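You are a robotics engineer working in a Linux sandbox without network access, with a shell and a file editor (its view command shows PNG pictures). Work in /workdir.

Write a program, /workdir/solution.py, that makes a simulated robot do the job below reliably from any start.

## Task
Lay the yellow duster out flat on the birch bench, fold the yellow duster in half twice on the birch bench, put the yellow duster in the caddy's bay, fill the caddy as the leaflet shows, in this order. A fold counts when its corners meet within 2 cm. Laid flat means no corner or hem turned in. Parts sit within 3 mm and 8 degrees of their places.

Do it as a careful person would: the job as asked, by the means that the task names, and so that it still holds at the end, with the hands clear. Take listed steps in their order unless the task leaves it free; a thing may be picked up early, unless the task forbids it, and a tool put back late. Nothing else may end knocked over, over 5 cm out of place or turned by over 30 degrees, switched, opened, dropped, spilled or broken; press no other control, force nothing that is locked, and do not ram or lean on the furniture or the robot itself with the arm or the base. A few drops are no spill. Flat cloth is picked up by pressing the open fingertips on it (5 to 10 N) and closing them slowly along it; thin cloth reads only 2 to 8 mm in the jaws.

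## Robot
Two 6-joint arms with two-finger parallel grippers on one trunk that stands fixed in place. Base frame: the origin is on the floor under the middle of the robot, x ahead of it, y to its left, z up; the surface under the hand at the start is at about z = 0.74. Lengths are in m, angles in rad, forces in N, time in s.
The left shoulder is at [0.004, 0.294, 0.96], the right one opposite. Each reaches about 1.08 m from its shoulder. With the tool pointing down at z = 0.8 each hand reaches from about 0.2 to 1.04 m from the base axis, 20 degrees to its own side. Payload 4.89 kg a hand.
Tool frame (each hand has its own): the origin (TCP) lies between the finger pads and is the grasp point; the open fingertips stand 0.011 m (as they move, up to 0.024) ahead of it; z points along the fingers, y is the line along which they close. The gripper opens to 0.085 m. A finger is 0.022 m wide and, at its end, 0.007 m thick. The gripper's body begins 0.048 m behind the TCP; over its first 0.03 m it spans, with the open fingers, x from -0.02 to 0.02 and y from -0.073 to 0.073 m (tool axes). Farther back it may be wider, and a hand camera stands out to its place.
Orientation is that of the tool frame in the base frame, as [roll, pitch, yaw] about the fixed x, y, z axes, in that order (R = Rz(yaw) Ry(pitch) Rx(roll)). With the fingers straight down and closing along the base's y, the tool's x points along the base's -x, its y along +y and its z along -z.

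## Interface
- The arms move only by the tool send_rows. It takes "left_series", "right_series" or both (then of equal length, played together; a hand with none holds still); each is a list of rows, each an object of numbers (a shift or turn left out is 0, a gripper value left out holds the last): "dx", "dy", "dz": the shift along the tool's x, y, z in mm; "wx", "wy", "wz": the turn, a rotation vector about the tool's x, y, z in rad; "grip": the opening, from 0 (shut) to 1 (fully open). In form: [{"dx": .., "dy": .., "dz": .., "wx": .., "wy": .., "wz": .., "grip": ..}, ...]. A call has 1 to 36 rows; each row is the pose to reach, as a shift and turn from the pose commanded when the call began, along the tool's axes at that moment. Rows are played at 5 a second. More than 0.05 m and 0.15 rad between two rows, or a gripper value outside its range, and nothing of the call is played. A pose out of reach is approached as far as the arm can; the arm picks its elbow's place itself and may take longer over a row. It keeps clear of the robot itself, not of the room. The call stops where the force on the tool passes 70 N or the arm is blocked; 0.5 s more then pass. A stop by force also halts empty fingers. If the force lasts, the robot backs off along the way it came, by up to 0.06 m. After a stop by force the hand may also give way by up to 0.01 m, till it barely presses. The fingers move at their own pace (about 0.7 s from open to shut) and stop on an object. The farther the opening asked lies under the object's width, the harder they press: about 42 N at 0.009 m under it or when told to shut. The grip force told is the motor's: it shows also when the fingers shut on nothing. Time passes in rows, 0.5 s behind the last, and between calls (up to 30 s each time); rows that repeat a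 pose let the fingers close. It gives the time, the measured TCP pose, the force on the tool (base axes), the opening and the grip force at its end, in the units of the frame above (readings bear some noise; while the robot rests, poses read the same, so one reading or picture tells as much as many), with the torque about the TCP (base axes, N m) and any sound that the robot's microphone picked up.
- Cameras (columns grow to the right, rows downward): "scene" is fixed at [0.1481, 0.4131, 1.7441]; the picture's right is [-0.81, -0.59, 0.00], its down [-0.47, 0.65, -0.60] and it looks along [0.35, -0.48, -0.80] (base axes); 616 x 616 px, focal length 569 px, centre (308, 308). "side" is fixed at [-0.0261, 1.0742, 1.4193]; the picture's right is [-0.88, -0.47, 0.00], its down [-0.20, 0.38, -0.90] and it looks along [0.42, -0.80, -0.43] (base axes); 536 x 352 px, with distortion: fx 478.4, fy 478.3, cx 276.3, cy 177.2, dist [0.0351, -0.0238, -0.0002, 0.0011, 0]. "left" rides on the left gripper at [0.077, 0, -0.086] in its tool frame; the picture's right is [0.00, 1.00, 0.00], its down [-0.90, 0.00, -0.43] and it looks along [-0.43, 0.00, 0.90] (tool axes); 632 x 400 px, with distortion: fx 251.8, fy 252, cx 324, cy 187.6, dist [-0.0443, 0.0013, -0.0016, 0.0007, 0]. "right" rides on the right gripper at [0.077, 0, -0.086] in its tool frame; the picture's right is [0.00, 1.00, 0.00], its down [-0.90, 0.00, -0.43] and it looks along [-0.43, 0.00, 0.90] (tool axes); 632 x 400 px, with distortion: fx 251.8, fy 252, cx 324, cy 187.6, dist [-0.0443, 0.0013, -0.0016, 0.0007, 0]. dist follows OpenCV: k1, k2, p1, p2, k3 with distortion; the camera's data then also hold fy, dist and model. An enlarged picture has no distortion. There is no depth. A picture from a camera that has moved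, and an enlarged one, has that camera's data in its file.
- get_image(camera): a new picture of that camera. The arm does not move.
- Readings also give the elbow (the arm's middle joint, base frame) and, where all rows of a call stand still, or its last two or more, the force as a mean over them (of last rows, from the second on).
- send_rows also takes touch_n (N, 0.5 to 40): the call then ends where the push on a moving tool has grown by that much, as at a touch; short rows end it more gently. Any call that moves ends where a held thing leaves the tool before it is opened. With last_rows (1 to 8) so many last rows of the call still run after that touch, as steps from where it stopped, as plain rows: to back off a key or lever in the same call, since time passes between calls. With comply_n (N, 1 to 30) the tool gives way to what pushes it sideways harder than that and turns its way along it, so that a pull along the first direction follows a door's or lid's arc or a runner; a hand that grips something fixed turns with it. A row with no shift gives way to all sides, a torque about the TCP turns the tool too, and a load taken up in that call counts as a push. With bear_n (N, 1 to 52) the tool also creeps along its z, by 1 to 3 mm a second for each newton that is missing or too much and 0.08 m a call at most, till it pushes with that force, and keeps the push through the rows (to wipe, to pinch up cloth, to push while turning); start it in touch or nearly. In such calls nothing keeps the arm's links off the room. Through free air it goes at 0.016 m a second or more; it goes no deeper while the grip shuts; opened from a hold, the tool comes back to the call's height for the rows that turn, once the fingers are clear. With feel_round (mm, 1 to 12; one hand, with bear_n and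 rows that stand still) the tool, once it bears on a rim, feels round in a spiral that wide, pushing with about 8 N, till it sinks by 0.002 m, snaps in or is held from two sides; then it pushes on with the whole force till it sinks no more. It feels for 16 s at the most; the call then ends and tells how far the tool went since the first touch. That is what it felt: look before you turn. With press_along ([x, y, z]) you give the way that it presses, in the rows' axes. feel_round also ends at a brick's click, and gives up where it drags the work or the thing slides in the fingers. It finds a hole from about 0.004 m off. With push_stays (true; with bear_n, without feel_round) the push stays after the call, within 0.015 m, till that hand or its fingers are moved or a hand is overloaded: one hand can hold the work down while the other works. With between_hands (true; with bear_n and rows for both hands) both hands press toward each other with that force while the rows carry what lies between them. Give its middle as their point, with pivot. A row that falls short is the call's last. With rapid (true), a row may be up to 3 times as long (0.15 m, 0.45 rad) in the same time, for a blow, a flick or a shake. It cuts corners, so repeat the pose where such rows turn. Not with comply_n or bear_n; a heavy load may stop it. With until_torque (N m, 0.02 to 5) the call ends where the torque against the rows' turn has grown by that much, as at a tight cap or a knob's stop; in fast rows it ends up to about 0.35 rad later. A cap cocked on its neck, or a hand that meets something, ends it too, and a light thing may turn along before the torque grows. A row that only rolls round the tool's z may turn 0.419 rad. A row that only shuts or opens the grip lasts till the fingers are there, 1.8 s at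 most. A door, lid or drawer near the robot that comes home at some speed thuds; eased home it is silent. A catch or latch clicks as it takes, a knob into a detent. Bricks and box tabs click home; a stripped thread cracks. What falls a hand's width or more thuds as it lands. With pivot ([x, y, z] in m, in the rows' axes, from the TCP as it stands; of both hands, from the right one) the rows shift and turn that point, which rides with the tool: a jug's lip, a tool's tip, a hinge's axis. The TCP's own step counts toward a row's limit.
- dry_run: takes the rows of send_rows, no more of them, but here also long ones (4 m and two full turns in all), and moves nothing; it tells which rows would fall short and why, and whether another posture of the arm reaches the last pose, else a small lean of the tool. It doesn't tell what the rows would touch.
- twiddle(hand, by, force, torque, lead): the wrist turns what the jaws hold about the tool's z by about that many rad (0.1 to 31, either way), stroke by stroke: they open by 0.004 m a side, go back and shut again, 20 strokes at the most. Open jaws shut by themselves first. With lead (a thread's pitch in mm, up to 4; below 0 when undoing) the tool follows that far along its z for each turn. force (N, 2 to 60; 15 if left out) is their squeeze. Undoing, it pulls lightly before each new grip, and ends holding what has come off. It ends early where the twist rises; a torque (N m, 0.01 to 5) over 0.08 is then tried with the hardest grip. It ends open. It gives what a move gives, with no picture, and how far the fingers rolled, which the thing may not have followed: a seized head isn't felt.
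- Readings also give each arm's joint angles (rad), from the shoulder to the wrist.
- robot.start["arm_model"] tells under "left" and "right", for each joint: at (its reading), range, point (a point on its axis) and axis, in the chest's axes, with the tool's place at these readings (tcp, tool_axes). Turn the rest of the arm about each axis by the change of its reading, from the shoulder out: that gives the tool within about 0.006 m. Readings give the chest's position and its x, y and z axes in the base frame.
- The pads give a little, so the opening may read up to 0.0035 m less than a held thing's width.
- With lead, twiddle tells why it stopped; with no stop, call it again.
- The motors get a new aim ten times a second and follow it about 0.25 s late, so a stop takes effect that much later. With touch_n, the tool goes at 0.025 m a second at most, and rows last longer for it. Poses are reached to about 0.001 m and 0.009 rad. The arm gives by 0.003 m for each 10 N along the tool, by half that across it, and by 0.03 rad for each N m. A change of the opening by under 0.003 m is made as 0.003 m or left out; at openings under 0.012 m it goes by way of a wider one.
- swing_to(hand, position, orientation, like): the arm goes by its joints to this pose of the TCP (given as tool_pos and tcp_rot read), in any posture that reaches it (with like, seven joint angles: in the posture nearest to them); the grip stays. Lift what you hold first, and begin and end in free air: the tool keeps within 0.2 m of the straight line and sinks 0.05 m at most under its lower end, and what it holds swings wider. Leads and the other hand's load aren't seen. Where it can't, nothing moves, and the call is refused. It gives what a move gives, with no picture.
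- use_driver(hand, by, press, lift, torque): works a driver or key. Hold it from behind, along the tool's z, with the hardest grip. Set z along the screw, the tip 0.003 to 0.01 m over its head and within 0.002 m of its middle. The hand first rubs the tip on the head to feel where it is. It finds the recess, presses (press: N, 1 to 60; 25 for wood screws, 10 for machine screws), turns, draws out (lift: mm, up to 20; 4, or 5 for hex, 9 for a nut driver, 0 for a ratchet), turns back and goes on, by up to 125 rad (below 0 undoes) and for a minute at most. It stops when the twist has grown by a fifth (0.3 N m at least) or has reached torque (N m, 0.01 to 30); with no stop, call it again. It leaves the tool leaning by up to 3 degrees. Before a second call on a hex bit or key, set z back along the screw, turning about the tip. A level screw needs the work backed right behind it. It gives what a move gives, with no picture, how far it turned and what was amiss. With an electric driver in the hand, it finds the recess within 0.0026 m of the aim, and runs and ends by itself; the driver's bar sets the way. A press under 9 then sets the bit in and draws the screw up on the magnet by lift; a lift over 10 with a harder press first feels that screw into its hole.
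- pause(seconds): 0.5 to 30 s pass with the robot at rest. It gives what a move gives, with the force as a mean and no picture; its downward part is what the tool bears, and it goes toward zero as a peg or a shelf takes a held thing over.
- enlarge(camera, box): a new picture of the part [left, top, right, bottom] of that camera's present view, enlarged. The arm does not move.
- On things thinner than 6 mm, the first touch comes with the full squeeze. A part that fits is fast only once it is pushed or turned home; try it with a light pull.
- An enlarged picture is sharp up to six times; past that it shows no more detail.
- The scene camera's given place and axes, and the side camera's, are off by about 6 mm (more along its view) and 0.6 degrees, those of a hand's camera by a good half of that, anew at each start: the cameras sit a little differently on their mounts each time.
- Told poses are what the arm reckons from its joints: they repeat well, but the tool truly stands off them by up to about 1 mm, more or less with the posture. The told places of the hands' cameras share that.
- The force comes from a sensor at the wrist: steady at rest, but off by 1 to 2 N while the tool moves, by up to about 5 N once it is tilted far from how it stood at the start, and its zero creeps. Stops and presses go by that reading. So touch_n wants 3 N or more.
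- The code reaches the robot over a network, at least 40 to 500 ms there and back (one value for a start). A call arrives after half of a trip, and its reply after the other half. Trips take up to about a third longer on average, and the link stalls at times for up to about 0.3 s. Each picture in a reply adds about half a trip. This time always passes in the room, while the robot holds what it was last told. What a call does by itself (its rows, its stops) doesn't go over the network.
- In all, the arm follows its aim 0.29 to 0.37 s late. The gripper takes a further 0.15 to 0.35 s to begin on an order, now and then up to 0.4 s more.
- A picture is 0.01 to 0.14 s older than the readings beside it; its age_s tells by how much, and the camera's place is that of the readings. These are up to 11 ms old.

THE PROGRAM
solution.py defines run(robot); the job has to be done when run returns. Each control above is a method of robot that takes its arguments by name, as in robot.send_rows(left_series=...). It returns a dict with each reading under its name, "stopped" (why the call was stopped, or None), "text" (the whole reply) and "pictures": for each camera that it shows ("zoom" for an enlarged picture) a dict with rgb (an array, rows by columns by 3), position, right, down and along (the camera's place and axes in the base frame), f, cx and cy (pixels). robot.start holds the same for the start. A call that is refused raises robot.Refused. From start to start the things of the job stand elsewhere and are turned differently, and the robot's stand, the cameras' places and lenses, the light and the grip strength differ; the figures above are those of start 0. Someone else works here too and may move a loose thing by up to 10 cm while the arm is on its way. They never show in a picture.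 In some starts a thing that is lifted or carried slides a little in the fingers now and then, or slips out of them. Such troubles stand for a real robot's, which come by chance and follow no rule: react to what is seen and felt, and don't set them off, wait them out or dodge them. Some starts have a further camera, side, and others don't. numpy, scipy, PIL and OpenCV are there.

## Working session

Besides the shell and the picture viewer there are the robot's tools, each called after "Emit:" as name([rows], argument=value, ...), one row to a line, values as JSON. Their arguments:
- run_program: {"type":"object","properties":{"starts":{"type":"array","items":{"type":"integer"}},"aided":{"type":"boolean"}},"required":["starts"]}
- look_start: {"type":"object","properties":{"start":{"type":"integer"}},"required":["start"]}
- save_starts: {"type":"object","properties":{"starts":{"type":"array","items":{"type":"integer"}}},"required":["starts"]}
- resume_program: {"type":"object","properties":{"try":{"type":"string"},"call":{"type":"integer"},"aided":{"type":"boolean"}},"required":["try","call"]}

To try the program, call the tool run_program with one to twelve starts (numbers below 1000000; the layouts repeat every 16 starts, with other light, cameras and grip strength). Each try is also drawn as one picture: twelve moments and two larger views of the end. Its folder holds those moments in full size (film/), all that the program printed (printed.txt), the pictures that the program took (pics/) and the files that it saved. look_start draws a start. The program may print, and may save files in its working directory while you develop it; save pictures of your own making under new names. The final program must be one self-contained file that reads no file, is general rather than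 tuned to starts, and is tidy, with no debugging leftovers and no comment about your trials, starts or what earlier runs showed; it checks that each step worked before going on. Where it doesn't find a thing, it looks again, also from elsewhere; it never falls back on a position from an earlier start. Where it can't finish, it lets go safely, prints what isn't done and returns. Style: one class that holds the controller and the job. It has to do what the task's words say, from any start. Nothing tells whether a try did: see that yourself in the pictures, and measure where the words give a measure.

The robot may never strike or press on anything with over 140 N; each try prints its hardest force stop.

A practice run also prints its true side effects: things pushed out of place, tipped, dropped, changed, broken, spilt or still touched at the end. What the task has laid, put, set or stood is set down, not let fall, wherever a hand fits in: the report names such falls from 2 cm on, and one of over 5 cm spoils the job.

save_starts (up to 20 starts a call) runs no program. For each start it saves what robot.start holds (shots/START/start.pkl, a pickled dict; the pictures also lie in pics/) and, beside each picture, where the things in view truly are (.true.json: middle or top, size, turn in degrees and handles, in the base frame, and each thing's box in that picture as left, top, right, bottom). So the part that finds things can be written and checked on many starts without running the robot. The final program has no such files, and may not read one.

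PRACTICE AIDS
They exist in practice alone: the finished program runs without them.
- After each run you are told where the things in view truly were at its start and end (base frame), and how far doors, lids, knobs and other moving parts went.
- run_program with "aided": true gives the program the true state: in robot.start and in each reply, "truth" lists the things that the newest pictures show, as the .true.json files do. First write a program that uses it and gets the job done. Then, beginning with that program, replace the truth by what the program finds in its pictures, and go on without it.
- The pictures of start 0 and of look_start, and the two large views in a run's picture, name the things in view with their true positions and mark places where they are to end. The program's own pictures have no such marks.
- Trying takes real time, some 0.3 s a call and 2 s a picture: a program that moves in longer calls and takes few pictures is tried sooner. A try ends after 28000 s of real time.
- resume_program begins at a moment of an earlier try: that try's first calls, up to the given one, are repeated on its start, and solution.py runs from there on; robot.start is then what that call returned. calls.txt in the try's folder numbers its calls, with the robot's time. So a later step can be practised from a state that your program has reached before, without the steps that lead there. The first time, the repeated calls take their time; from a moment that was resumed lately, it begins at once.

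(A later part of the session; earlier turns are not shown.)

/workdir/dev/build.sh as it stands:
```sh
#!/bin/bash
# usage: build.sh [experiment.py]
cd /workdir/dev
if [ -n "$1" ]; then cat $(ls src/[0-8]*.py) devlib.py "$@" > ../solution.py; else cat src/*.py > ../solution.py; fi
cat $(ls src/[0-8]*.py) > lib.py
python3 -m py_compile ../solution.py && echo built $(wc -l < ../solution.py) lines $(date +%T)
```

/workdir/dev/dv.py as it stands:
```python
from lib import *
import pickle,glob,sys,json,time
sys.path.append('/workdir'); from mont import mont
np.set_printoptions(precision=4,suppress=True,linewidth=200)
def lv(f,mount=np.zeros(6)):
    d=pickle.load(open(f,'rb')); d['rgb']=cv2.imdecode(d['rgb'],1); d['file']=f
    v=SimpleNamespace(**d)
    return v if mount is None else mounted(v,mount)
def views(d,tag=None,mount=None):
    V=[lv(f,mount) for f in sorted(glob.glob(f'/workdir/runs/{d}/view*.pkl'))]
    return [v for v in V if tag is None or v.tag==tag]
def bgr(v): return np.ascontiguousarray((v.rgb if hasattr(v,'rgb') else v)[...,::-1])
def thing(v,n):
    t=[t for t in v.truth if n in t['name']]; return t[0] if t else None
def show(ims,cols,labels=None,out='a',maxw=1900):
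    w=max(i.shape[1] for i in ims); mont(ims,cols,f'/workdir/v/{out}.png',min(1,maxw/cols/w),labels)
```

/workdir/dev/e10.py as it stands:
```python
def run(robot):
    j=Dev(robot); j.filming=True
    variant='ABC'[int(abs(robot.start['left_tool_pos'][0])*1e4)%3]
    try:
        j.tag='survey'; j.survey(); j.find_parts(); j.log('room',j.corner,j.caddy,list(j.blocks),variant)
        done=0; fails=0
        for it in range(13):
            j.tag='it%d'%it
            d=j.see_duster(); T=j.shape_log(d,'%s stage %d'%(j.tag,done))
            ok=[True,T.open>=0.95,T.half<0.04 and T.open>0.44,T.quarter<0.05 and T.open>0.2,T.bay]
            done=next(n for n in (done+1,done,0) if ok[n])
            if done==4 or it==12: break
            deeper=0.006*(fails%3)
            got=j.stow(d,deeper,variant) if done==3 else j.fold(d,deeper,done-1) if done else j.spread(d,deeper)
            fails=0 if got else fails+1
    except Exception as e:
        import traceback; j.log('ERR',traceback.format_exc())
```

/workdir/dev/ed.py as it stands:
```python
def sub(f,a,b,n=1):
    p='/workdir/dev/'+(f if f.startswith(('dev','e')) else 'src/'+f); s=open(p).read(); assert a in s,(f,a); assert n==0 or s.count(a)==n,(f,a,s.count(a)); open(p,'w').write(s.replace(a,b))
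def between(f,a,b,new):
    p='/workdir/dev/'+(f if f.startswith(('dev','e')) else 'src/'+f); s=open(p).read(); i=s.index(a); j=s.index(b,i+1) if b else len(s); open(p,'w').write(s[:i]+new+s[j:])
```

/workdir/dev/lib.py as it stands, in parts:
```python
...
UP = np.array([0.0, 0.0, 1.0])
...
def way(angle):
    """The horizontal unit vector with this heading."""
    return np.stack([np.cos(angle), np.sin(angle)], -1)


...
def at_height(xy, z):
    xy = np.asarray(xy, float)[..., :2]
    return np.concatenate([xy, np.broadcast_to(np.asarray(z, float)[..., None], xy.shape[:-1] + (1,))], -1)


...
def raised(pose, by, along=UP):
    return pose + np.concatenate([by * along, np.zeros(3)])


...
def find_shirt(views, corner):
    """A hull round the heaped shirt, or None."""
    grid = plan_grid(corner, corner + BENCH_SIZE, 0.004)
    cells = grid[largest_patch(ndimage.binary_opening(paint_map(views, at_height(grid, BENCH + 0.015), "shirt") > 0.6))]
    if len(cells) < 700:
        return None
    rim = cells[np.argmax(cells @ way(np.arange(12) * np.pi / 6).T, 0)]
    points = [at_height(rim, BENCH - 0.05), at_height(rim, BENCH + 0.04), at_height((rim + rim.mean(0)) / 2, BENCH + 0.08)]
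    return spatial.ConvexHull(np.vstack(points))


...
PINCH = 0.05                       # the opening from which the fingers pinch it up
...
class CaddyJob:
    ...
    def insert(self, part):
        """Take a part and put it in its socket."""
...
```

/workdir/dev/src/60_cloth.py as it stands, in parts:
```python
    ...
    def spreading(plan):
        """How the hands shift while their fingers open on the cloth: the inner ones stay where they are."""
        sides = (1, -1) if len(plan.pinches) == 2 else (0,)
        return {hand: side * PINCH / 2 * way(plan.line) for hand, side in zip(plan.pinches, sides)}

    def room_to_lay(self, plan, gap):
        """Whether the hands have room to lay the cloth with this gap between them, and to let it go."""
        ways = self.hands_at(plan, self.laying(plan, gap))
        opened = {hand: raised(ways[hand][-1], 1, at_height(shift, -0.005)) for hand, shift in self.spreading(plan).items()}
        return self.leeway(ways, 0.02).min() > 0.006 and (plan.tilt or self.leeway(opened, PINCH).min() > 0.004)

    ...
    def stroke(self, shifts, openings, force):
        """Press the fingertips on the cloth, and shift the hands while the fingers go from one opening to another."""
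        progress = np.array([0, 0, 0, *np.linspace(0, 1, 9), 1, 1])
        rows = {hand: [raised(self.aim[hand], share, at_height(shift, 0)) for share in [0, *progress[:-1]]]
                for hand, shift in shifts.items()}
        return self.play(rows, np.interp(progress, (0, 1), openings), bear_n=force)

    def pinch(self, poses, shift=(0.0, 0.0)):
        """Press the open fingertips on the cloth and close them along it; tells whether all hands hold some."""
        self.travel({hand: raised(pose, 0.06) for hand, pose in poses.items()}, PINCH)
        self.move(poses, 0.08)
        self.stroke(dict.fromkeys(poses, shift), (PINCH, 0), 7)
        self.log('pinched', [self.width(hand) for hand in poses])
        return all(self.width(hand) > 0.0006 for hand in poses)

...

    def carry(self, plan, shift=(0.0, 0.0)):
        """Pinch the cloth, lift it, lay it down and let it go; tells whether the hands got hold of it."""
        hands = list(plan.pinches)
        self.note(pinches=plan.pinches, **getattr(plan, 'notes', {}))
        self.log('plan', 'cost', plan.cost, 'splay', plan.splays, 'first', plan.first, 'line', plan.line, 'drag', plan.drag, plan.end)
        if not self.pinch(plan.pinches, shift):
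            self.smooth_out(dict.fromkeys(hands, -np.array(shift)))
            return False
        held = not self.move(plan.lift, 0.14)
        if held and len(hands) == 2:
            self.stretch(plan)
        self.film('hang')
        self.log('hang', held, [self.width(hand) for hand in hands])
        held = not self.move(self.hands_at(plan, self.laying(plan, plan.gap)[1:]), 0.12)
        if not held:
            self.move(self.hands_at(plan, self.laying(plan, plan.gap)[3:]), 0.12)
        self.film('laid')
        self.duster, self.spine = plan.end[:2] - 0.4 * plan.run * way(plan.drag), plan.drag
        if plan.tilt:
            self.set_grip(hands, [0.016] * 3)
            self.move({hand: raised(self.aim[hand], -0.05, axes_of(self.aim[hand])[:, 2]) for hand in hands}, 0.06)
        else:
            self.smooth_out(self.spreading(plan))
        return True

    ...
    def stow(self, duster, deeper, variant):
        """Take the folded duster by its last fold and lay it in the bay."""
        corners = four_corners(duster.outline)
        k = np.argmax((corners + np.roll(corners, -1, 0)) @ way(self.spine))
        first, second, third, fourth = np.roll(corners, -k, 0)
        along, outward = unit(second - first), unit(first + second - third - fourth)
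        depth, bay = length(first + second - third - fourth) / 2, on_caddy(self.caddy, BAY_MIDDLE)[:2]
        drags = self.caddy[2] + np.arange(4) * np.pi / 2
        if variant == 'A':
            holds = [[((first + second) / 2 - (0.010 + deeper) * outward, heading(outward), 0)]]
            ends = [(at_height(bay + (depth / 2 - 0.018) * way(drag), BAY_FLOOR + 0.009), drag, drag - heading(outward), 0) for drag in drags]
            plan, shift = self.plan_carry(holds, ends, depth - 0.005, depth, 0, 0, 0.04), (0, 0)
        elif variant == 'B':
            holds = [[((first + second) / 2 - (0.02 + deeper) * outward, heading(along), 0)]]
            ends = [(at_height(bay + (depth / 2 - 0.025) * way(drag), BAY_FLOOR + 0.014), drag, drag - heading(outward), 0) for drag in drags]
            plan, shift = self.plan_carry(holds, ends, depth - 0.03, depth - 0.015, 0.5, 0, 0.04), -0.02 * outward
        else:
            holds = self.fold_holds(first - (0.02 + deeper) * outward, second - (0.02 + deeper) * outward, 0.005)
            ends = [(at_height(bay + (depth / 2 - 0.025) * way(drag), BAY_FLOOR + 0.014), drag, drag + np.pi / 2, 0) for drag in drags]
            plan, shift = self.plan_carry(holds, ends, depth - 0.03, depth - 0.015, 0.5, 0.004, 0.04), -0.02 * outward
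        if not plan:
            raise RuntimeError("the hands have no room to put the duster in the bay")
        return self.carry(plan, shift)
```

```bash
cd /workdir/dev; cat > /tmp/p.py <<'E'
import sys; sys.path.insert(0,'/workdir/dev')
from ed import *
sub('60_cloth.py',"return {hand: side * PINCH / 2 * way(plan.line) for hand, side in zip(plan.pinches, sides)}",
 "return {hand: PINCH / 2 * at_height(side * way(plan.line), np.sin(plan.splays[hand])) for hand, side in zip(plan.pinches, sides)}")
sub('60_cloth.py',"raised(ways[hand][-1], 1, at_height(shift, -0.005))","raised(ways[hand][-1], 1, shift - 0.005 * UP)")
sub('60_cloth.py',"share, at_height(shift, 0))","share, shift)")
sub('60_cloth.py',"def pinch(self, poses, shift=(0.0, 0.0)):","def pinch(self, poses, shift=0 * UP):")
sub('60_cloth.py',"def carry(self, plan, shift=(0.0, 0.0)):","def carry(self, plan, shift=0 * UP):")
sub('60_cloth.py',"-np.array(shift)","-shift")
sub('60_cloth.py',"0, 0, 0.04), (0, 0)","0, 0, 0.04), 0 * UP")
sub('60_cloth.py',"-0.02 * outward","at_height(-0.02 * outward, 0)",2)
sub('e10.py',"j.filming=True","j.filming=False")
sub('e10.py',"range(13)","range(12)"); sub('e10.py',"it==12","it==11")
E
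python3 /tmp/p.py; ./build.sh e10.py; python3 t12.py 10
```

```text
built 1754 lines 18:15:45
10 lane [0.18 0.95] gap 0.025 -0.00 | c-0.1 l90 d-180 s[0.5, 0] t1 | c1.9 l90 d0 s[0, 0] t1 | c2.1 l90 d0 s[0.25, 0] t0 | c0.0 l-3 d-3 s[0, 0] t0 | c0.2 l-3 d-3 s[0, 0] t0 | c-0.0 l86 d-3 s[0, 0.25] t0
```

Emit:
run_program(starts=[96,97,99,100,101,104,106,109,110,111], aided=true)

```text
start 96: the program ran to its end; ended at 744 s after 256 calls; force stops 0; side effects: none; picture: runs/023_start96/film.png
truly, at the start (base frame, m): yellow duster middle [0.462, 0.335, 0.758], its own corners [[0.462, 0.3, 0.741], [0.361, 0.348, 0.751], [0.391, 0.267, 0.77], [0.593, 0.308, 0.741]], 29% lying open; birch bench top [0.685, 0.07, 0.74], turned 90.0 degrees; caddy's bay top [0.522, 0.104, 0.747], turned -40.0 degrees; finishing caddy middle [0.479, 0.053, 0.754], turned -40.0 degrees; pine stain bottle middle [0.529, -0.273, 0.783], turned -105.0 degrees; cherry stain bottle middle [0.431, -0.407, 0.752], turned 2.0 degrees; mahogany stain bottle middle [0.37, -0.171, 0.783], turned -170.0 degrees; walnut stain bottle middle [0.302, -0.306, 0.752], turned -90.0 degrees; ebony stain bottle middle [0.435, -0.335, 0.783], turned 109.0 degrees; clear wax jar middle [0.374, -0.246, 0.772], turned -3.0 degrees; dark wax jar middle [0.51, -0.205, 0.772], turned -90.0 degrees; gilt cream jar middle [0.44, -0.27, 0.772], turned -90.0 degrees; stubby wax brush middle [0.58, -0.238, 0.81], turned -90.0 degrees; stubby wax brush middle [0.58, -0.302, 0.81], turned -90.0 degrees; caddy leaflet middle [0.799, 0.127, 0.873], turned -97.0 degrees; stain board middle [0.475, -0.27, 0.756], turned -90.0 degrees
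truly, at the end (base frame, m): yellow duster middle [0.435, 0.43, 0.749], its own corners [[0.411, 0.418, 0.741], [0.587, 0.367, 0.741], [0.469, 0.505, 0.742], [0.307, 0.469, 0.743]], 55% lying open; birch bench top [0.685, 0.07, 0.74], turned 90.0 degrees; caddy's bay top [0.522, 0.104, 0.747], turned -40.0 degrees; finishing caddy middle [0.479, 0.053, 0.754], turned -40.0 degrees; pine stain bottle middle [0.529, -0.273, 0.783], turned -105.0 degrees; cherry stain bottle middle [0.431, -0.407, 0.752], turned 2.0 degrees; mahogany stain bottle middle [0.37, -0.171, 0.783], turned -170.0 degrees; walnut stain bottle middle [0.302, -0.306, 0.752], turned -90.0 degrees; ebony stain bottle middle [0.435, -0.335, 0.783], turned 109.0 degrees; clear wax jar middle [0.374, -0.246, 0.772], turned -3.0 degrees; dark wax jar middle [0.51, -0.205, 0.772], turned -90.0 degrees; gilt cream jar middle [0.44, -0.27, 0.772], turned -90.0 degrees; stubby wax brush middle [0.58, -0.238, 0.81], turned -90.0 degrees; stubby wax brush middle [0.58, -0.302, 0.81], turned -90.0 degrees; stain board middle [0.475, -0.27, 0.756], turned -90.0 degrees; teal t-shirt middle [0.653, 0.595, 0.774], its own corners (two of the hem, then the upper outer ends) [[0.723, 0.595, 0.742], [0.666, 0.595, 0.741], [0.625, 0.689, 0.741], [0.713, 0.513, 0.745]], the middle of its top edge [0.563, 0.6, 0.741], 21% lying open

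start 97: the program ran to its end; ended at 770 s after 258 calls; force stops 0; side effects: none; picture: runs/023_start97/film.png
truly, at the start (base frame, m): yellow duster middle [0.619, 0.317, 0.757], its own corners [[0.61, 0.28, 0.741], [0.542, 0.321, 0.741], [0.64, 0.234, 0.753], [0.755, 0.308, 0.741]], 28% lying open; birch bench top [0.785, 0.07, 0.74], turned 90.0 degrees; caddy's bay top [0.663, -0.04, 0.747], turned -93.0 degrees; finishing caddy middle [0.596, -0.036, 0.754], turned -93.0 degrees; pine stain bottle middle [0.391, -0.202, 0.752], turned -85.0 degrees; cherry stain bottle middle [0.599, -0.264, 0.783], turned -97.0 degrees; mahogany stain bottle middle [0.449, -0.282, 0.783], turned 129.0 degrees; walnut stain bottle middle [0.746, -0.178, 0.752], turned -89.0 degrees; ebony stain bottle middle [0.479, -0.238, 0.783], turned -180.0 degrees; clear wax jar middle [0.476, -0.42, 0.759], turned -3.0 degrees; dark wax jar middle [0.569, -0.336, 0.772], turned 140.0 degrees; gilt cream jar middle [0.648, -0.364, 0.772], turned 82.0 degrees; stubby wax brush middle [0.68, -0.238, 0.81], turned -90.0 degrees; stubby wax brush middle [0.68, -0.302, 0.81], turned -90.0 degrees; stain board middle [0.575, -0.27, 0.756], turned -90.0 degrees; caddy leaflet middle [0.906, 0.075, 0.873], turned -86.0 degrees
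truly, at the end (base frame, m): yellow duster middle [0.581, 0.279, 0.744], its own corners [[0.452, 0.4, 0.741], [0.706, 0.388, 0.754], [0.706, 0.14, 0.741], [0.453, 0.164, 0.741]], 88% lying open; birch bench top [0.785, 0.07, 0.74], turned 90.0 degrees; caddy's bay top [0.663, -0.04, 0.747], turned -93.0 degrees; finishing caddy middle [0.596, -0.036, 0.754], turned -93.0 degrees; pine stain bottle middle [0.391, -0.202, 0.752], turned -85.0 degrees; cherry stain bottle middle [0.599, -0.264, 0.783], turned -97.0 degrees; mahogany stain bottle middle [0.449, -0.282, 0.783], turned 129.0 degrees; walnut stain bottle middle [0.746, -0.178, 0.752], turned -89.0 degrees; ebony stain bottle middle [0.479, -0.238, 0.783], turned -180.0 degrees; clear wax jar middle [0.476, -0.42, 0.759], turned -3.0 degrees; dark wax jar middle [0.569, -0.336, 0.772], turned 140.0 degrees; gilt cream jar middle [0.648, -0.364, 0.772], turned 82.0 degrees; stubby wax brush middle [0.68, -0.238, 0.81], turned -90.0 degrees; stubby wax brush middle [0.68, -0.302, 0.81], turned -90.0 degrees; stain board middle [0.575, -0.27, 0.756], turned -90.0 degrees; teal t-shirt middle [0.754, 0.595, 0.774], its own corners (two of the hem, then the upper outer ends) [[0.823, 0.595, 0.742], [0.766, 0.595, 0.741], [0.725, 0.689, 0.741], [0.813, 0.513, 0.745]], the middle of its top edge [0.663, 0.6, 0.741], 21% lying open

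start 99: the program ran to its end; ended at 835 s after 269 calls; force stops 0; side effects: none; picture: runs/023_start99/film.png
truly, at the start (base frame, m): yellow duster middle [0.637, 0.338, 0.758], its own corners [[0.622, 0.297, 0.741], [0.554, 0.33, 0.741], [0.678, 0.313, 0.776], [0.766, 0.309, 0.741]], 25% lying open; birch bench top [0.785, 0.07, 0.74], turned 90.0 degrees; caddy's bay top [0.643, -0.033, 0.747], turned -92.0 degrees; finishing caddy middle [0.576, -0.031, 0.754], turned -92.0 degrees; pine stain bottle middle [0.556, -0.332, 0.783], turned -113.0 degrees; cherry stain bottle middle [0.585, -0.413, 0.752], turned 0.0 degrees; mahogany stain bottle middle [0.475, -0.228, 0.783], turned 139.0 degrees; walnut stain bottle middle [0.523, -0.416, 0.752], turned -7.0 degrees; ebony stain bottle middle [0.407, -0.278, 0.752], turned -90.0 degrees; clear wax jar middle [0.406, -0.405, 0.759], turned -25.0 degrees; dark wax jar middle [0.748, -0.402, 0.759], turned -132.0 degrees; gilt cream jar middle [0.54, -0.27, 0.772], turned -90.0 degrees; stubby wax brush middle [0.68, -0.238, 0.81], turned -90.0 degrees; stubby wax brush middle [0.68, -0.302, 0.81], turned -90.0 degrees; stain board middle [0.575, -0.27, 0.756], turned -90.0 degrees; caddy leaflet middle [0.911, -0.036, 0.873], turned -97.0 degrees
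truly, at the end (base frame, m): yellow duster middle [0.56, 0.283, 0.744], its own corners [[0.434, 0.144, 0.741], [0.668, 0.164, 0.748], [0.69, 0.419, 0.741], [0.461, 0.363, 0.766]], 85% lying open; birch bench top [0.785, 0.07, 0.74], turned 90.0 degrees; caddy's bay top [0.643, -0.033, 0.747], turned -92.0 degrees; finishing caddy middle [0.576, -0.031, 0.754], turned -92.0 degrees; pine stain bottle middle [0.556, -0.332, 0.783], turned -113.0 degrees; cherry stain bottle middle [0.585, -0.413, 0.752], turned 0.0 degrees; mahogany stain bottle middle [0.475, -0.228, 0.783], turned 139.0 degrees; walnut stain bottle middle [0.523, -0.416, 0.752], turned -7.0 degrees; ebony stain bottle middle [0.407, -0.278, 0.752], turned -90.0 degrees; clear wax jar middle [0.406, -0.405, 0.759], turned -25.0 degrees; dark wax jar middle [0.748, -0.402, 0.759], turned -132.0 degrees; gilt cream jar middle [0.54, -0.27, 0.772], turned -90.0 degrees; stubby wax brush middle [0.68, -0.238, 0.81], turned -90.0 degrees; stubby wax brush middle [0.68, -0.302, 0.81], turned -90.0 degrees; stain board middle [0.575, -0.27, 0.756], turned -90.0 degrees; teal t-shirt middle [0.754, 0.595, 0.774], its own corners (two of the hem, then the upper outer ends) [[0.823, 0.595, 0.742], [0.766, 0.595, 0.741], [0.725, 0.689, 0.741], [0.813, 0.513, 0.745]], the middle of its top edge [0.663, 0.6, 0.741], 21% lying open

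start 100: the program ran to its end; ended at 754 s after 262 calls; force stops 0; side effects: none; picture: runs/023_start100/film.png
truly, at the start (base frame, m): yellow duster middle [0.628, 0.272, 0.755], its own corners [[0.626, 0.248, 0.741], [0.516, 0.257, 0.743], [0.605, 0.319, 0.77], [0.721, 0.241, 0.741]], 23% lying open; birch bench top [0.785, 0.02, 0.74], turned 90.0 degrees; caddy's bay top [0.65, 0.024, 0.747], turned -85.0 degrees; finishing caddy middle [0.583, 0.018, 0.754], turned -85.0 degrees; pine stain bottle middle [0.497, -0.31, 0.783], turned -16.0 degrees; cherry stain bottle middle [0.541, -0.235, 0.783], turned 113.0 degrees; mahogany stain bottle middle [0.59, -0.37, 0.783], turned 111.0 degrees; walnut stain bottle middle [0.632, -0.239, 0.783], turned -135.0 degrees; ebony stain bottle middle [0.699, -0.226, 0.783], turned 118.0 degrees; clear wax jar middle [0.496, -0.376, 0.772], turned -92.0 degrees; dark wax jar middle [0.632, -0.315, 0.772], turned -17.0 degrees; gilt cream jar middle [0.563, -0.314, 0.772], turned -92.0 degrees; stubby wax brush middle [0.704, -0.287, 0.81], turned -92.0 degrees; stubby wax brush middle [0.702, -0.351, 0.81], turned -92.0 degrees; stain board middle [0.598, -0.315, 0.756], turned -92.0 degrees; caddy leaflet middle [0.907, -0.069, 0.873], turned -90.0 degrees
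truly, at the end (base frame, m): yellow duster middle [0.633, 0.322, 0.745], its own corners [[0.531, 0.199, 0.749], [0.595, 0.433, 0.743], [0.588, 0.45, 0.741], [0.644, 0.219, 0.741]], 53% lying open; birch bench top [0.785, 0.02, 0.74], turned 90.0 degrees; caddy's bay top [0.65, 0.024, 0.747], turned -85.0 degrees; finishing caddy middle [0.583, 0.018, 0.754], turned -85.0 degrees; pine stain bottle middle [0.497, -0.31, 0.783], turned -16.0 degrees; cherry stain bottle middle [0.541, -0.235, 0.783], turned 113.0 degrees; mahogany stain bottle middle [0.59, -0.37, 0.783], turned 111.0 degrees; walnut stain bottle middle [0.632, -0.239, 0.783], turned -135.0 degrees; ebony stain bottle middle [0.699, -0.226, 0.783], turned 118.0 degrees; clear wax jar middle [0.496, -0.376, 0.772], turned -92.0 degrees; dark wax jar middle [0.632, -0.315, 0.772], turned -17.0 degrees; gilt cream jar middle [0.563, -0.314, 0.772], turned -92.0 degrees; stubby wax brush middle [0.704, -0.287, 0.81], turned -92.0 degrees; stubby wax brush middle [0.702, -0.351, 0.81], turned -92.0 degrees; teal t-shirt middle [0.753, 0.545, 0.774], its own corners (two of the hem, then the upper outer ends) [[0.822, 0.545, 0.742], [0.766, 0.545, 0.741], [0.725, 0.639, 0.741], [0.812, 0.463, 0.745]], the middle of its top edge [0.662, 0.551, 0.741], 21% lying open; stain board middle [0.598, -0.315, 0.756], turned -92.0 degrees

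start 101: the program ran to its end; ended at 723 s after 268 calls; force stops 0; side effects: none; picture: runs/023_start101/film.png
truly, at the start (base frame, m): yellow duster middle [0.561, 0.275, 0.756], its own corners [[0.574, 0.267, 0.741], [0.474, 0.256, 0.76], [0.479, 0.232, 0.757], [0.703, 0.278, 0.741]], 29% lying open; birch bench top [0.785, 0.07, 0.74], turned 90.0 degrees; caddy's bay top [0.665, 0.027, 0.747], turned -90.0 degrees; finishing caddy middle [0.598, 0.027, 0.754], turned -90.0 degrees; pine stain bottle middle [0.637, -0.41, 0.752], turned 6.0 degrees; cherry stain bottle middle [0.571, -0.368, 0.783], turned 6.0 degrees; mahogany stain bottle middle [0.395, -0.197, 0.752], turned -89.0 degrees; walnut stain bottle middle [0.631, -0.223, 0.783], turned 59.0 degrees; ebony stain bottle middle [0.568, -0.218, 0.783], turned 80.0 degrees; clear wax jar middle [0.394, -0.275, 0.759], turned -89.0 degrees; dark wax jar middle [0.762, -0.187, 0.759], turned 88.0 degrees; gilt cream jar middle [0.45, -0.343, 0.772], turned -163.0 degrees; stubby wax brush middle [0.68, -0.238, 0.81], turned -90.0 degrees; stubby wax brush middle [0.68, -0.302, 0.81], turned -90.0 degrees; stain board middle [0.575, -0.27, 0.756], turned -90.0 degrees; caddy leaflet middle [0.924, 0.025, 0.873], turned -89.0 degrees
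truly, at the end (base frame, m): yellow duster middle [0.552, 0.287, 0.744], its own corners [[0.651, 0.135, 0.741], [0.676, 0.388, 0.741], [0.427, 0.434, 0.741], [0.456, 0.182, 0.741]], 84% lying open; birch bench top [0.785, 0.07, 0.74], turned 90.0 degrees; caddy's bay top [0.665, 0.027, 0.747], turned -90.0 degrees; finishing caddy middle [0.598, 0.027, 0.754], turned -90.0 degrees; pine stain bottle middle [0.637, -0.41, 0.752], turned 6.0 degrees; cherry stain bottle middle [0.571, -0.368, 0.783], turned 6.0 degrees; mahogany stain bottle middle [0.395, -0.197, 0.752], turned -89.0 degrees; walnut stain bottle middle [0.631, -0.223, 0.783], turned 59.0 degrees; ebony stain bottle middle [0.568, -0.218, 0.783], turned 80.0 degrees; clear wax jar middle [0.394, -0.275, 0.759], turned -89.0 degrees; dark wax jar middle [0.762, -0.187, 0.759], turned 88.0 degrees; gilt cream jar middle [0.45, -0.343, 0.772], turned -163.0 degrees; stubby wax brush middle [0.68, -0.238, 0.81], turned -90.0 degrees; stubby wax brush middle [0.68, -0.302, 0.81], turned -90.0 degrees; stain board middle [0.575, -0.27, 0.756], turned -90.0 degrees; teal t-shirt middle [0.754, 0.595, 0.774], its own corners (two of the hem, then the upper outer ends) [[0.823, 0.595, 0.742], [0.766, 0.595, 0.741], [0.725, 0.689, 0.741], [0.813, 0.513, 0.745]], the middle of its top edge [0.663, 0.6, 0.741], 21% lying open

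start 104: the program ran to its end; ended at 449 s after 163 calls; force stops 1, the hardest at 88 N; side effects: none; picture: runs/023_start104/film.png
truly, at the start (base frame, m): yellow duster middle [0.491, 0.196, 0.756], its own corners [[0.501, 0.173, 0.751], [0.404, 0.172, 0.764], [0.41, 0.18, 0.758], [0.625, 0.194, 0.741]], 27% lying open; birch bench top [0.735, -0.03, 0.74], turned 90.0 degrees; caddy's bay top [0.549, -0.137, 0.747], turned -173.0 degrees; finishing caddy middle [0.541, -0.07, 0.754], turned -173.0 degrees; pine stain bottle middle [0.647, -0.507, 0.752], turned 5.0 degrees; cherry stain bottle middle [0.652, -0.28, 0.783], turned 148.0 degrees; mahogany stain bottle middle [0.487, -0.347, 0.783], turned 131.0 degrees; walnut stain bottle middle [0.508, -0.299, 0.783], turned -49.0 degrees; ebony stain bottle middle [0.562, -0.372, 0.783], turned -19.0 degrees; clear wax jar middle [0.391, -0.518, 0.759], turned 180.0 degrees; dark wax jar middle [0.488, -0.465, 0.772], turned 72.0 degrees; gilt cream jar middle [0.413, -0.377, 0.772], turned -62.0 degrees; stubby wax brush middle [0.63, -0.338, 0.81], turned -90.0 degrees; stubby wax brush middle [0.63, -0.402, 0.81], turned -90.0 degrees; stain board middle [0.525, -0.37, 0.756], turned -90.0 degrees; caddy leaflet middle [0.857, -0.029, 0.873], turned -81.0 degrees
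truly, at the end (base frame, m): yellow duster middle [0.486, 0.231, 0.751], its own corners [[0.451, 0.272, 0.741], [0.471, 0.267, 0.74], [0.408, 0.253, 0.741], [0.401, 0.227, 0.741]], 26% lying open; birch bench top [0.735, -0.03, 0.74], turned 90.0 degrees; caddy's bay top [0.549, -0.137, 0.747], turned -173.0 degrees; finishing caddy middle [0.541, -0.07, 0.754], turned -173.0 degrees; pine stain bottle middle [0.647, -0.507, 0.752], turned 5.0 degrees; cherry stain bottle middle [0.652, -0.28, 0.783], turned 148.0 degrees; mahogany stain bottle middle [0.487, -0.347, 0.783], turned 131.0 degrees; walnut stain bottle middle [0.508, -0.299, 0.783], turned -49.0 degrees; ebony stain bottle middle [0.562, -0.372, 0.783], turned -19.0 degrees; clear wax jar middle [0.391, -0.518, 0.759], turned 180.0 degrees; dark wax jar middle [0.488, -0.465, 0.772], turned 72.0 degrees; gilt cream jar middle [0.413, -0.377, 0.772], turned -62.0 degrees; stubby wax brush middle [0.63, -0.338, 0.81], turned -90.0 degrees; stubby wax brush middle [0.63, -0.402, 0.81], turned -90.0 degrees; teal t-shirt middle [0.703, 0.495, 0.774], its own corners (two of the hem, then the upper outer ends) [[0.772, 0.495, 0.742], [0.716, 0.495, 0.741], [0.675, 0.589, 0.741], [0.762, 0.413, 0.745]], the middle of its top edge [0.612, 0.501, 0.741], 21% lying open; stain board middle [0.525, -0.37, 0.756], turned -90.0 degrees

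start 106: the program ran to its end; ended at 691 s after 256 calls; force stops 0; side effects: none; picture: runs/023_start106/film.png
truly, at the start (base frame, m): yellow duster middle [0.517, 0.228, 0.756], its own corners [[0.521, 0.203, 0.744], [0.434, 0.223, 0.741], [0.528, 0.167, 0.766], [0.654, 0.203, 0.741]], 29% lying open; birch bench top [0.685, 0.02, 0.74], turned 90.0 degrees; caddy's bay top [0.417, -0.087, 0.747], turned 176.0 degrees; finishing caddy middle [0.421, -0.02, 0.754], turned 176.0 degrees; pine stain bottle middle [0.391, -0.357, 0.783], turned -82.0 degrees; cherry stain bottle middle [0.453, -0.412, 0.783], turned 93.0 degrees; mahogany stain bottle middle [0.458, -0.261, 0.783], turned -150.0 degrees; walnut stain bottle middle [0.558, -0.407, 0.783], turned 169.0 degrees; ebony stain bottle middle [0.488, -0.342, 0.783], turned -11.0 degrees; clear wax jar middle [0.376, -0.414, 0.772], turned 133.0 degrees; dark wax jar middle [0.593, -0.254, 0.772], turned -109.0 degrees; gilt cream jar middle [0.348, -0.249, 0.772], turned -50.0 degrees; stubby wax brush middle [0.583, -0.304, 0.81], turned -93.0 degrees; stubby wax brush middle [0.58, -0.368, 0.81], turned -93.0 degrees; stain board middle [0.477, -0.331, 0.756], turned -93.0 degrees; caddy leaflet middle [0.786, 0.079, 0.873], turned -83.0 degrees
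truly, at the end (base frame, m): yellow duster middle [0.416, 0.295, 0.745], its own corners [[0.337, 0.46, 0.742], [0.34, 0.217, 0.744], [0.465, 0.166, 0.742], [0.573, 0.38, 0.741]], 82% lying open; birch bench top [0.685, 0.02, 0.74], turned 90.0 degrees; caddy's bay top [0.417, -0.087, 0.747], turned 176.0 degrees; finishing caddy middle [0.421, -0.02, 0.754], turned 176.0 degrees; pine stain bottle middle [0.391, -0.357, 0.783], turned -82.0 degrees; cherry stain bottle middle [0.453, -0.412, 0.783], turned 93.0 degrees; mahogany stain bottle middle [0.458, -0.261, 0.783], turned -150.0 degrees; walnut stain bottle middle [0.558, -0.407, 0.783], turned 169.0 degrees; ebony stain bottle middle [0.488, -0.342, 0.783], turned -11.0 degrees; clear wax jar middle [0.376, -0.414, 0.772], turned 133.0 degrees; dark wax jar middle [0.593, -0.254, 0.772], turned -109.0 degrees; gilt cream jar middle [0.348, -0.249, 0.772], turned -50.0 degrees; stubby wax brush middle [0.583, -0.304, 0.81], turned -93.0 degrees; stubby wax brush middle [0.58, -0.368, 0.81], turned -93.0 degrees; stain board middle [0.477, -0.331, 0.756], turned -93.0 degrees; teal t-shirt middle [0.653, 0.545, 0.774], its own corners (two of the hem, then the upper outer ends) [[0.722, 0.545, 0.742], [0.666, 0.545, 0.741], [0.625, 0.639, 0.741], [0.712, 0.463, 0.745]], the middle of its top edge [0.562, 0.551, 0.741], 21% lying open

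start 109: the program ran to its end; ended at 109 s after 47 calls; force stops 0; side effects: polish cloth is still touched; picture: runs/023_start109/film.png
truly, at the start (base frame, m): yellow duster middle [0.498, 0.248, 0.759], its own corners [[0.512, 0.235, 0.741], [0.418, 0.231, 0.741], [0.429, 0.172, 0.748], [0.63, 0.217, 0.741]], 31% lying open; birch bench top [0.735, 0.02, 0.74], turned 90.0 degrees; caddy's bay top [0.571, 0.089, 0.747], turned -35.0 degrees; finishing caddy middle [0.532, 0.035, 0.754], turned -35.0 degrees; pine stain bottle middle [0.349, -0.236, 0.752], turned -91.0 degrees; cherry stain bottle middle [0.456, -0.35, 0.783], turned -90.0 degrees; mahogany stain bottle middle [0.493, -0.315, 0.783], turned 179.0 degrees; walnut stain bottle middle [0.408, -0.319, 0.783], turned -178.0 degrees; ebony stain bottle middle [0.456, -0.227, 0.783], turned 2.0 degrees; clear wax jar middle [0.394, -0.378, 0.772], turned -23.0 degrees; dark wax jar middle [0.52, -0.369, 0.772], turned -146.0 degrees; gilt cream jar middle [0.649, -0.392, 0.772], turned 92.0 degrees; stubby wax brush middle [0.63, -0.288, 0.81], turned -90.0 degrees; stubby wax brush middle [0.63, -0.352, 0.81], turned -90.0 degrees; stain board middle [0.525, -0.32, 0.756], turned -90.0 degrees; caddy leaflet middle [0.858, 0.037, 0.873], turned -91.0 degrees
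truly, at the end (base frame, m): yellow duster middle [0.528, 0.253, 0.921], its own corners [[0.533, 0.229, 0.886], [0.443, 0.247, 0.888], [0.506, 0.166, 0.879], [0.615, 0.3, 0.928]], 17% lying open; birch bench top [0.735, 0.02, 0.74], turned 90.0 degrees; caddy's bay top [0.571, 0.089, 0.747], turned -35.0 degrees; finishing caddy middle [0.532, 0.035, 0.754], turned -35.0 degrees; pine stain bottle middle [0.349, -0.236, 0.752], turned -91.0 degrees; cherry stain bottle middle [0.456, -0.35, 0.783], turned -90.0 degrees; mahogany stain bottle middle [0.493, -0.315, 0.783], turned 179.0 degrees; walnut stain bottle middle [0.408, -0.319, 0.783], turned -178.0 degrees; ebony stain bottle middle [0.456, -0.227, 0.783], turned 2.0 degrees; clear wax jar middle [0.394, -0.378, 0.772], turned -23.0 degrees; dark wax jar middle [0.52, -0.369, 0.772], turned -146.0 degrees; gilt cream jar middle [0.649, -0.392, 0.772], turned 92.0 degrees; stubby wax brush middle [0.63, -0.288, 0.81], turned -90.0 degrees; stubby wax brush middle [0.63, -0.352, 0.81], turned -90.0 degrees; teal t-shirt middle [0.703, 0.545, 0.774], its own corners (two of the hem, then the upper outer ends) [[0.772, 0.545, 0.742], [0.716, 0.545, 0.741], [0.675, 0.639, 0.741], [0.762, 0.463, 0.745]], the middle of its top edge [0.612, 0.551, 0.741], 21% lying open; caddy leaflet middle [0.858, 0.037, 0.873], turned -91.0 degrees

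start 110: the program ran to its end; ended at 693 s after 259 calls; force stops 0; side effects: none; picture: runs/023_start110/film.png
truly, at the start (base frame, m): yellow duster middle [0.65, 0.231, 0.756], its own corners [[0.653, 0.195, 0.749], [0.565, 0.22, 0.741], [0.632, 0.141, 0.751], [0.796, 0.227, 0.741]], 29% lying open; birch bench top [0.785, 0.02, 0.74], turned 90.0 degrees; caddy's bay top [0.667, -0.062, 0.747], turned -90.0 degrees; finishing caddy middle [0.6, -0.062, 0.754], turned -90.0 degrees; pine stain bottle middle [0.609, -0.249, 0.783], turned -172.0 degrees; cherry stain bottle middle [0.563, -0.245, 0.783], turned 16.0 degrees; mahogany stain bottle middle [0.445, -0.238, 0.783], turned 47.0 degrees; walnut stain bottle middle [0.449, -0.4, 0.783], turned -153.0 degrees; ebony stain bottle middle [0.653, -0.403, 0.783], turned -72.0 degrees; clear wax jar middle [0.554, -0.467, 0.759], turned -180.0 degrees; dark wax jar middle [0.447, -0.296, 0.772], turned -40.0 degrees; gilt cream jar middle [0.762, -0.36, 0.759], turned 141.0 degrees; stubby wax brush middle [0.68, -0.288, 0.81], turned -90.0 degrees; stubby wax brush middle [0.68, -0.352, 0.81], turned -90.0 degrees; stain board middle [0.575, -0.32, 0.756], turned -90.0 degrees
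truly, at the end (base frame, m): yellow duster middle [0.665, 0.217, 0.747], its own corners [[0.724, 0.33, 0.741], [0.629, 0.189, 0.746], [0.667, 0.076, 0.741], [0.531, 0.252, 0.741]], 52% lying open; birch bench top [0.785, 0.02, 0.74], turned 90.0 degrees; caddy's bay top [0.667, -0.062, 0.747], turned -90.0 degrees; finishing caddy middle [0.6, -0.062, 0.754], turned -90.0 degrees; pine stain bottle middle [0.609, -0.249, 0.783], turned -172.0 degrees; cherry stain bottle middle [0.563, -0.245, 0.783], turned 16.0 degrees; mahogany stain bottle middle [0.445, -0.238, 0.783], turned 47.0 degrees; walnut stain bottle middle [0.449, -0.4, 0.783], turned -153.0 degrees; ebony stain bottle middle [0.653, -0.403, 0.783], turned -72.0 degrees; clear wax jar middle [0.554, -0.467, 0.759], turned -180.0 degrees; dark wax jar middle [0.447, -0.296, 0.772], turned -40.0 degrees; gilt cream jar middle [0.762, -0.36, 0.759], turned 141.0 degrees; stubby wax brush middle [0.68, -0.288, 0.81], turned -90.0 degrees; stubby wax brush middle [0.68, -0.352, 0.81], turned -90.0 degrees; stain board middle [0.575, -0.32, 0.756], turned -90.0 degrees; teal t-shirt middle [0.753, 0.545, 0.774], its own corners (two of the hem, then the upper outer ends) [[0.822, 0.545, 0.742], [0.766, 0.545, 0.741], [0.725, 0.639, 0.741], [0.812, 0.463, 0.745]], the middle of its top edge [0.662, 0.551, 0.741], 21% lying open

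start 111: the program ran to its end; ended at 272 s after 106 calls; force stops 0; side effects: polish cloth is still touched; picture: runs/023_start111/film.png
truly, at the start (base frame, m): yellow duster middle [0.599, 0.35, 0.756], its own corners [[0.588, 0.31, 0.741], [0.511, 0.343, 0.741], [0.551, 0.268, 0.773], [0.739, 0.335, 0.741]], 29% lying open; birch bench top [0.735, 0.07, 0.74], turned 90.0 degrees; caddy's bay top [0.602, 0.043, 0.747], turned -99.0 degrees; finishing caddy middle [0.536, 0.053, 0.754], turned -99.0 degrees; pine stain bottle middle [0.648, -0.205, 0.783], turned -121.0 degrees; cherry stain bottle middle [0.427, -0.345, 0.783], turned 84.0 degrees; mahogany stain bottle middle [0.4, -0.224, 0.783], turned 73.0 degrees; walnut stain bottle middle [0.562, -0.301, 0.783], turned -120.0 degrees; ebony stain bottle middle [0.549, -0.364, 0.783], turned -178.0 degrees; clear wax jar middle [0.39, -0.279, 0.772], turned -5.0 degrees; dark wax jar middle [0.555, -0.193, 0.772], turned 19.0 degrees; gilt cream jar middle [0.481, -0.27, 0.772], turned -93.0 degrees; stubby wax brush middle [0.622, -0.245, 0.81], turned -93.0 degrees; stubby wax brush middle [0.619, -0.309, 0.81], turned -93.0 degrees; stain board middle [0.516, -0.272, 0.756], turned -93.0 degrees; caddy leaflet middle [0.857, 0.058, 0.873], turned -98.0 degrees
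truly, at the end (base frame, m): yellow duster middle [0.59, 0.261, 0.797], its own corners [[0.595, 0.194, 0.9], [0.517, 0.17, 0.75], [0.617, 0.222, 0.751], [0.698, 0.267, 0.741]], 32% lying open; birch bench top [0.735, 0.07, 0.74], turned 90.0 degrees; caddy's bay top [0.602, 0.043, 0.747], turned -99.0 degrees; finishing caddy middle [0.536, 0.053, 0.754], turned -99.0 degrees; pine stain bottle middle [0.648, -0.205, 0.783], turned -121.0 degrees; cherry stain bottle middle [0.427, -0.345, 0.783], turned 84.0 degrees; mahogany stain bottle middle [0.4, -0.224, 0.783], turned 73.0 degrees; walnut stain bottle middle [0.562, -0.301, 0.783], turned -120.0 degrees; ebony stain bottle middle [0.549, -0.364, 0.783], turned -178.0 degrees; clear wax jar middle [0.39, -0.279, 0.772], turned -5.0 degrees; dark wax jar middle [0.555, -0.193, 0.772], turned 19.0 degrees; gilt cream jar middle [0.481, -0.27, 0.772], turned -93.0 degrees; stubby wax brush middle [0.622, -0.245, 0.81], turned -93.0 degrees; stubby wax brush middle [0.619, -0.309, 0.81], turned -93.0 degrees; caddy leaflet middle [0.857, 0.058, 0.873], turned -98.0 degrees; teal t-shirt middle [0.703, 0.595, 0.774], its own corners (two of the hem, then the upper outer ends) [[0.772, 0.595, 0.742], [0.716, 0.595, 0.741], [0.675, 0.689, 0.741], [0.762, 0.513, 0.745]], the middle of its top edge [0.612, 0.601, 0.741], 21% lying open
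```

```bash
cd /workdir/runs; for d in 023_*; do echo $d $(grep SHAPE $d/log.txt | sed 's/.*stage \([0-9]\).*TRUE open \([0-9.]*\).*/\1:\2/' | tr '\n' ' '); echo "    " $(grep pinched $d/log.txt | sed 's/.*pinched//; s/0\.00//g' | tr -d ' '); grep -h -A12 -E "ERR" $d/log.txt | tail -1 | cut -c1-200;  grep -h '  !' $d/log.txt | cut -c1-140 | head -4; done; cd ../dev; python3 vc.py 6 023_start97 023_start101
```

```text
023_start100 0:0.23 0:0.33 0:0.28 0:0.35 0:0.35 0:0.34 0:0.33 0:0.44 0:0.70 0:0.77 0:0.46 0:0.53
     [0.0105,63] [77,8] [8,88] [73,73] [0.0423,0.0441] [0.0178,0.0175] [66,28] [21,56] [66,84] [73,77] [66,32]
[66 177]    ! send_rows ['stopped in row 4 (right hand): the held thing left the tool; the commanded pose is now the measured one']
[106 291]    ! send_rows ['stopped in row 5 (right hand): the held thing left the tool; the commanded pose is now the measured one']
[124 338]    ! send_rows ['stopped in row 5 (left hand): the held thing left the tool; the commanded pose is now the measured one']
[145 396]    ! send_rows ['stopped in row 10 (left hand): the held thing left the tool; the commanded pose is now the measured one']
023_start101 0:0.29 0:0.40 0:0.55 0:0.78 0:0.74 0:0.86 0:0.85 0:0.84 0:0.83 0:0.69 0:0.82 0:0.84
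     [67,48] [35,19] [51,35] [19,48] [56,29] [51,56] [4,51] [0.0,19] [56,64] [19,19] [19,19]
023_start104 0:0.27 0:0.46 0:0.93 0:0.93 0:0.93 0:0.95 1:0.50
     [68,2] [48,88] [0.0,92] [0.0,72] [0.0,92] [2,96] [2,92]

[159 434]    ! send_rows ['stopped in row 3 (right hand): the force on the tool passed its limit at 88 N (the readings are from after the st
[162 443]    ! send_rows ['right hand out of reach, approached as far as the arm can: row 5 (row 5: joint 3 at its end (1 is at the shoulder
023_start106 0:0.29 0:0.46 0:0.52 0:0.66 0:0.67 0:0.93 0:0.92 0:0.92 0:0.89 0:0.86 0:0.84 0:0.82
     [51,19] [84,16] [89,59] [0.0,16] [19,16] [59,51] [19,0.0] [19,0.0] [19,11] [19,27] [16,0.0]
[166 437]    ! send_rows ['stopped in row 13 (right hand): the held thing left the tool; the commanded pose is now the measured one']
023_start109 0:0.31
     [53,35]
    ~~~~~~~~~^^^^^^^^^^^^^^^^^^^^^^^^^^^^^^^^^^^^^^^^^^^^^^^^^^^^^^^^^^^^^^^^^^^^^^^^^
[45 104]    ! send_rows ['left hand out of reach, approached as far as the arm can: row 8 (row 8: the arm would meet the other arm; short by
[46 109]    ! send_rows ['right hand out of reach, approached as far as the arm can: row 18 (row 18: the arm would meet the other arm; short
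023_start110 0:0.29 0:0.59 0:0.34 0:0.30 0:0.36 0:0.67 0:0.34 0:0.30 0:0.23 0:0.35 0:0.53 0:0.52
     [2,16] [2,76] [6,6] [76,72] [6,16] [64,72] [04,52] [8,72] [32,68] [24,64] [56,0.0]
[66 154]    ! send_rows ['stopped in row 4 (right hand): the held thing left the tool; the commanded pose is now the measured one']
[148 391]    ! send_rows ['stopped in row 4 (right hand): the held thing left the tool; the commanded pose is now the measured one']
[184 494]    ! send_rows ['right hand out of reach, approached as far as the arm can: row 8 (row 8: the arm would meet the other arm; short 
[185 498]    ! send_rows ['stopped in row 19 (left hand): the arm was blocked (arm near the other arm); the commanded pose is now the measur
023_start111 0:0.29 0:0.41 0:0.69 0:0.52
     [76,72] [6,64] [8,28] [28,8]
           ~~~~~~~~~^^^^^^^^^^^^^^^^^^^^^^^^^^^^^^^^^^^^^^^^^^^^^^^^^^^^^^^^^^^
[45 103]    ! send_rows ['stopped in row 5 (right hand): the held thing left the tool; the commanded pose is now the measured one']
[85 216]    ! send_rows ['stopped in row 5 (left hand): the held thing left the tool; the commanded pose is now the measured one']
[104 270]    ! send_rows ['stopped in row 6 (right hand): the held thing left the tool; the commanded pose is now the measured one']
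[105 272]    ! send_rows ['left hand out of reach, approached as far as the arm can: row 3 (row 3: the arm would meet the other arm; short b
023_start96 0:0.29 0:0.56 0:0.66 0:0.65 0:0.68 0:0.89 0:0.38 0:0.68 0:0.71 0:0.67 0:0.66 0:0.55
     [19,16] [19,7] [29,7] [9,06] [19,13] [8,19] [7,16] [16,19] [19,0.0] [06,19] [26,67]
[146 404]    ! send_rows ['stopped in row 7 (left hand): the held thing left the tool; the commanded pose is now the measured one']
[241 704]    ! send_rows ['stopped in row 4 (right hand): the held thing left the tool; the commanded pose is now the measured one']
023_start97 0:0.28 0:0.36 0:0.34 0:0.54 0:0.52 0:0.33 0:0.44 0:0.56 0:0.31 0:0.48 0:0.89 0:0.88
     [2,8] [2,0.0] [6,15] [92,13] [08,85] [2,67] [67,2] [75,27] [6,85] [2,2] [0.0,25]
[126 374]    ! send_rows ['stopped in row 11 (left hand): the held thing left the tool; the commanded pose is now the measured one']
[146 434]    ! send_rows ['stopped in row 5 (right hand): the held thing left the tool; the commanded pose is now the measured one']
[165 495]    ! send_rows ['stopped in row 8 (left hand): the held thing left the tool; the commanded pose is now the measured one']
[184 558]    ! send_rows ['stopped in row 4 (left hand): the held thing left the tool; the commanded pose is now the measured one']
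023_start99 0:0.25 0:0.50 0:0.34 0:0.57 0:0.59 0:0.80 0:0.84 0:0.84 0:0.32 0:0.45 0:0.40 0:0.85
     [88,65] [73,73] [67,55] [25,13] [92,53] [65,55] [2,6] [75,65] [73,65] [6,53] [85,2]
[66 183]    ! send_rows ['stopped in row 4 (right hand): the held thing left the tool; the commanded pose is now the measured one']
[190 591]    ! send_rows ['stopped in row 9 (left hand): the held thing left the tool; the commanded pose is now the measured one']
```

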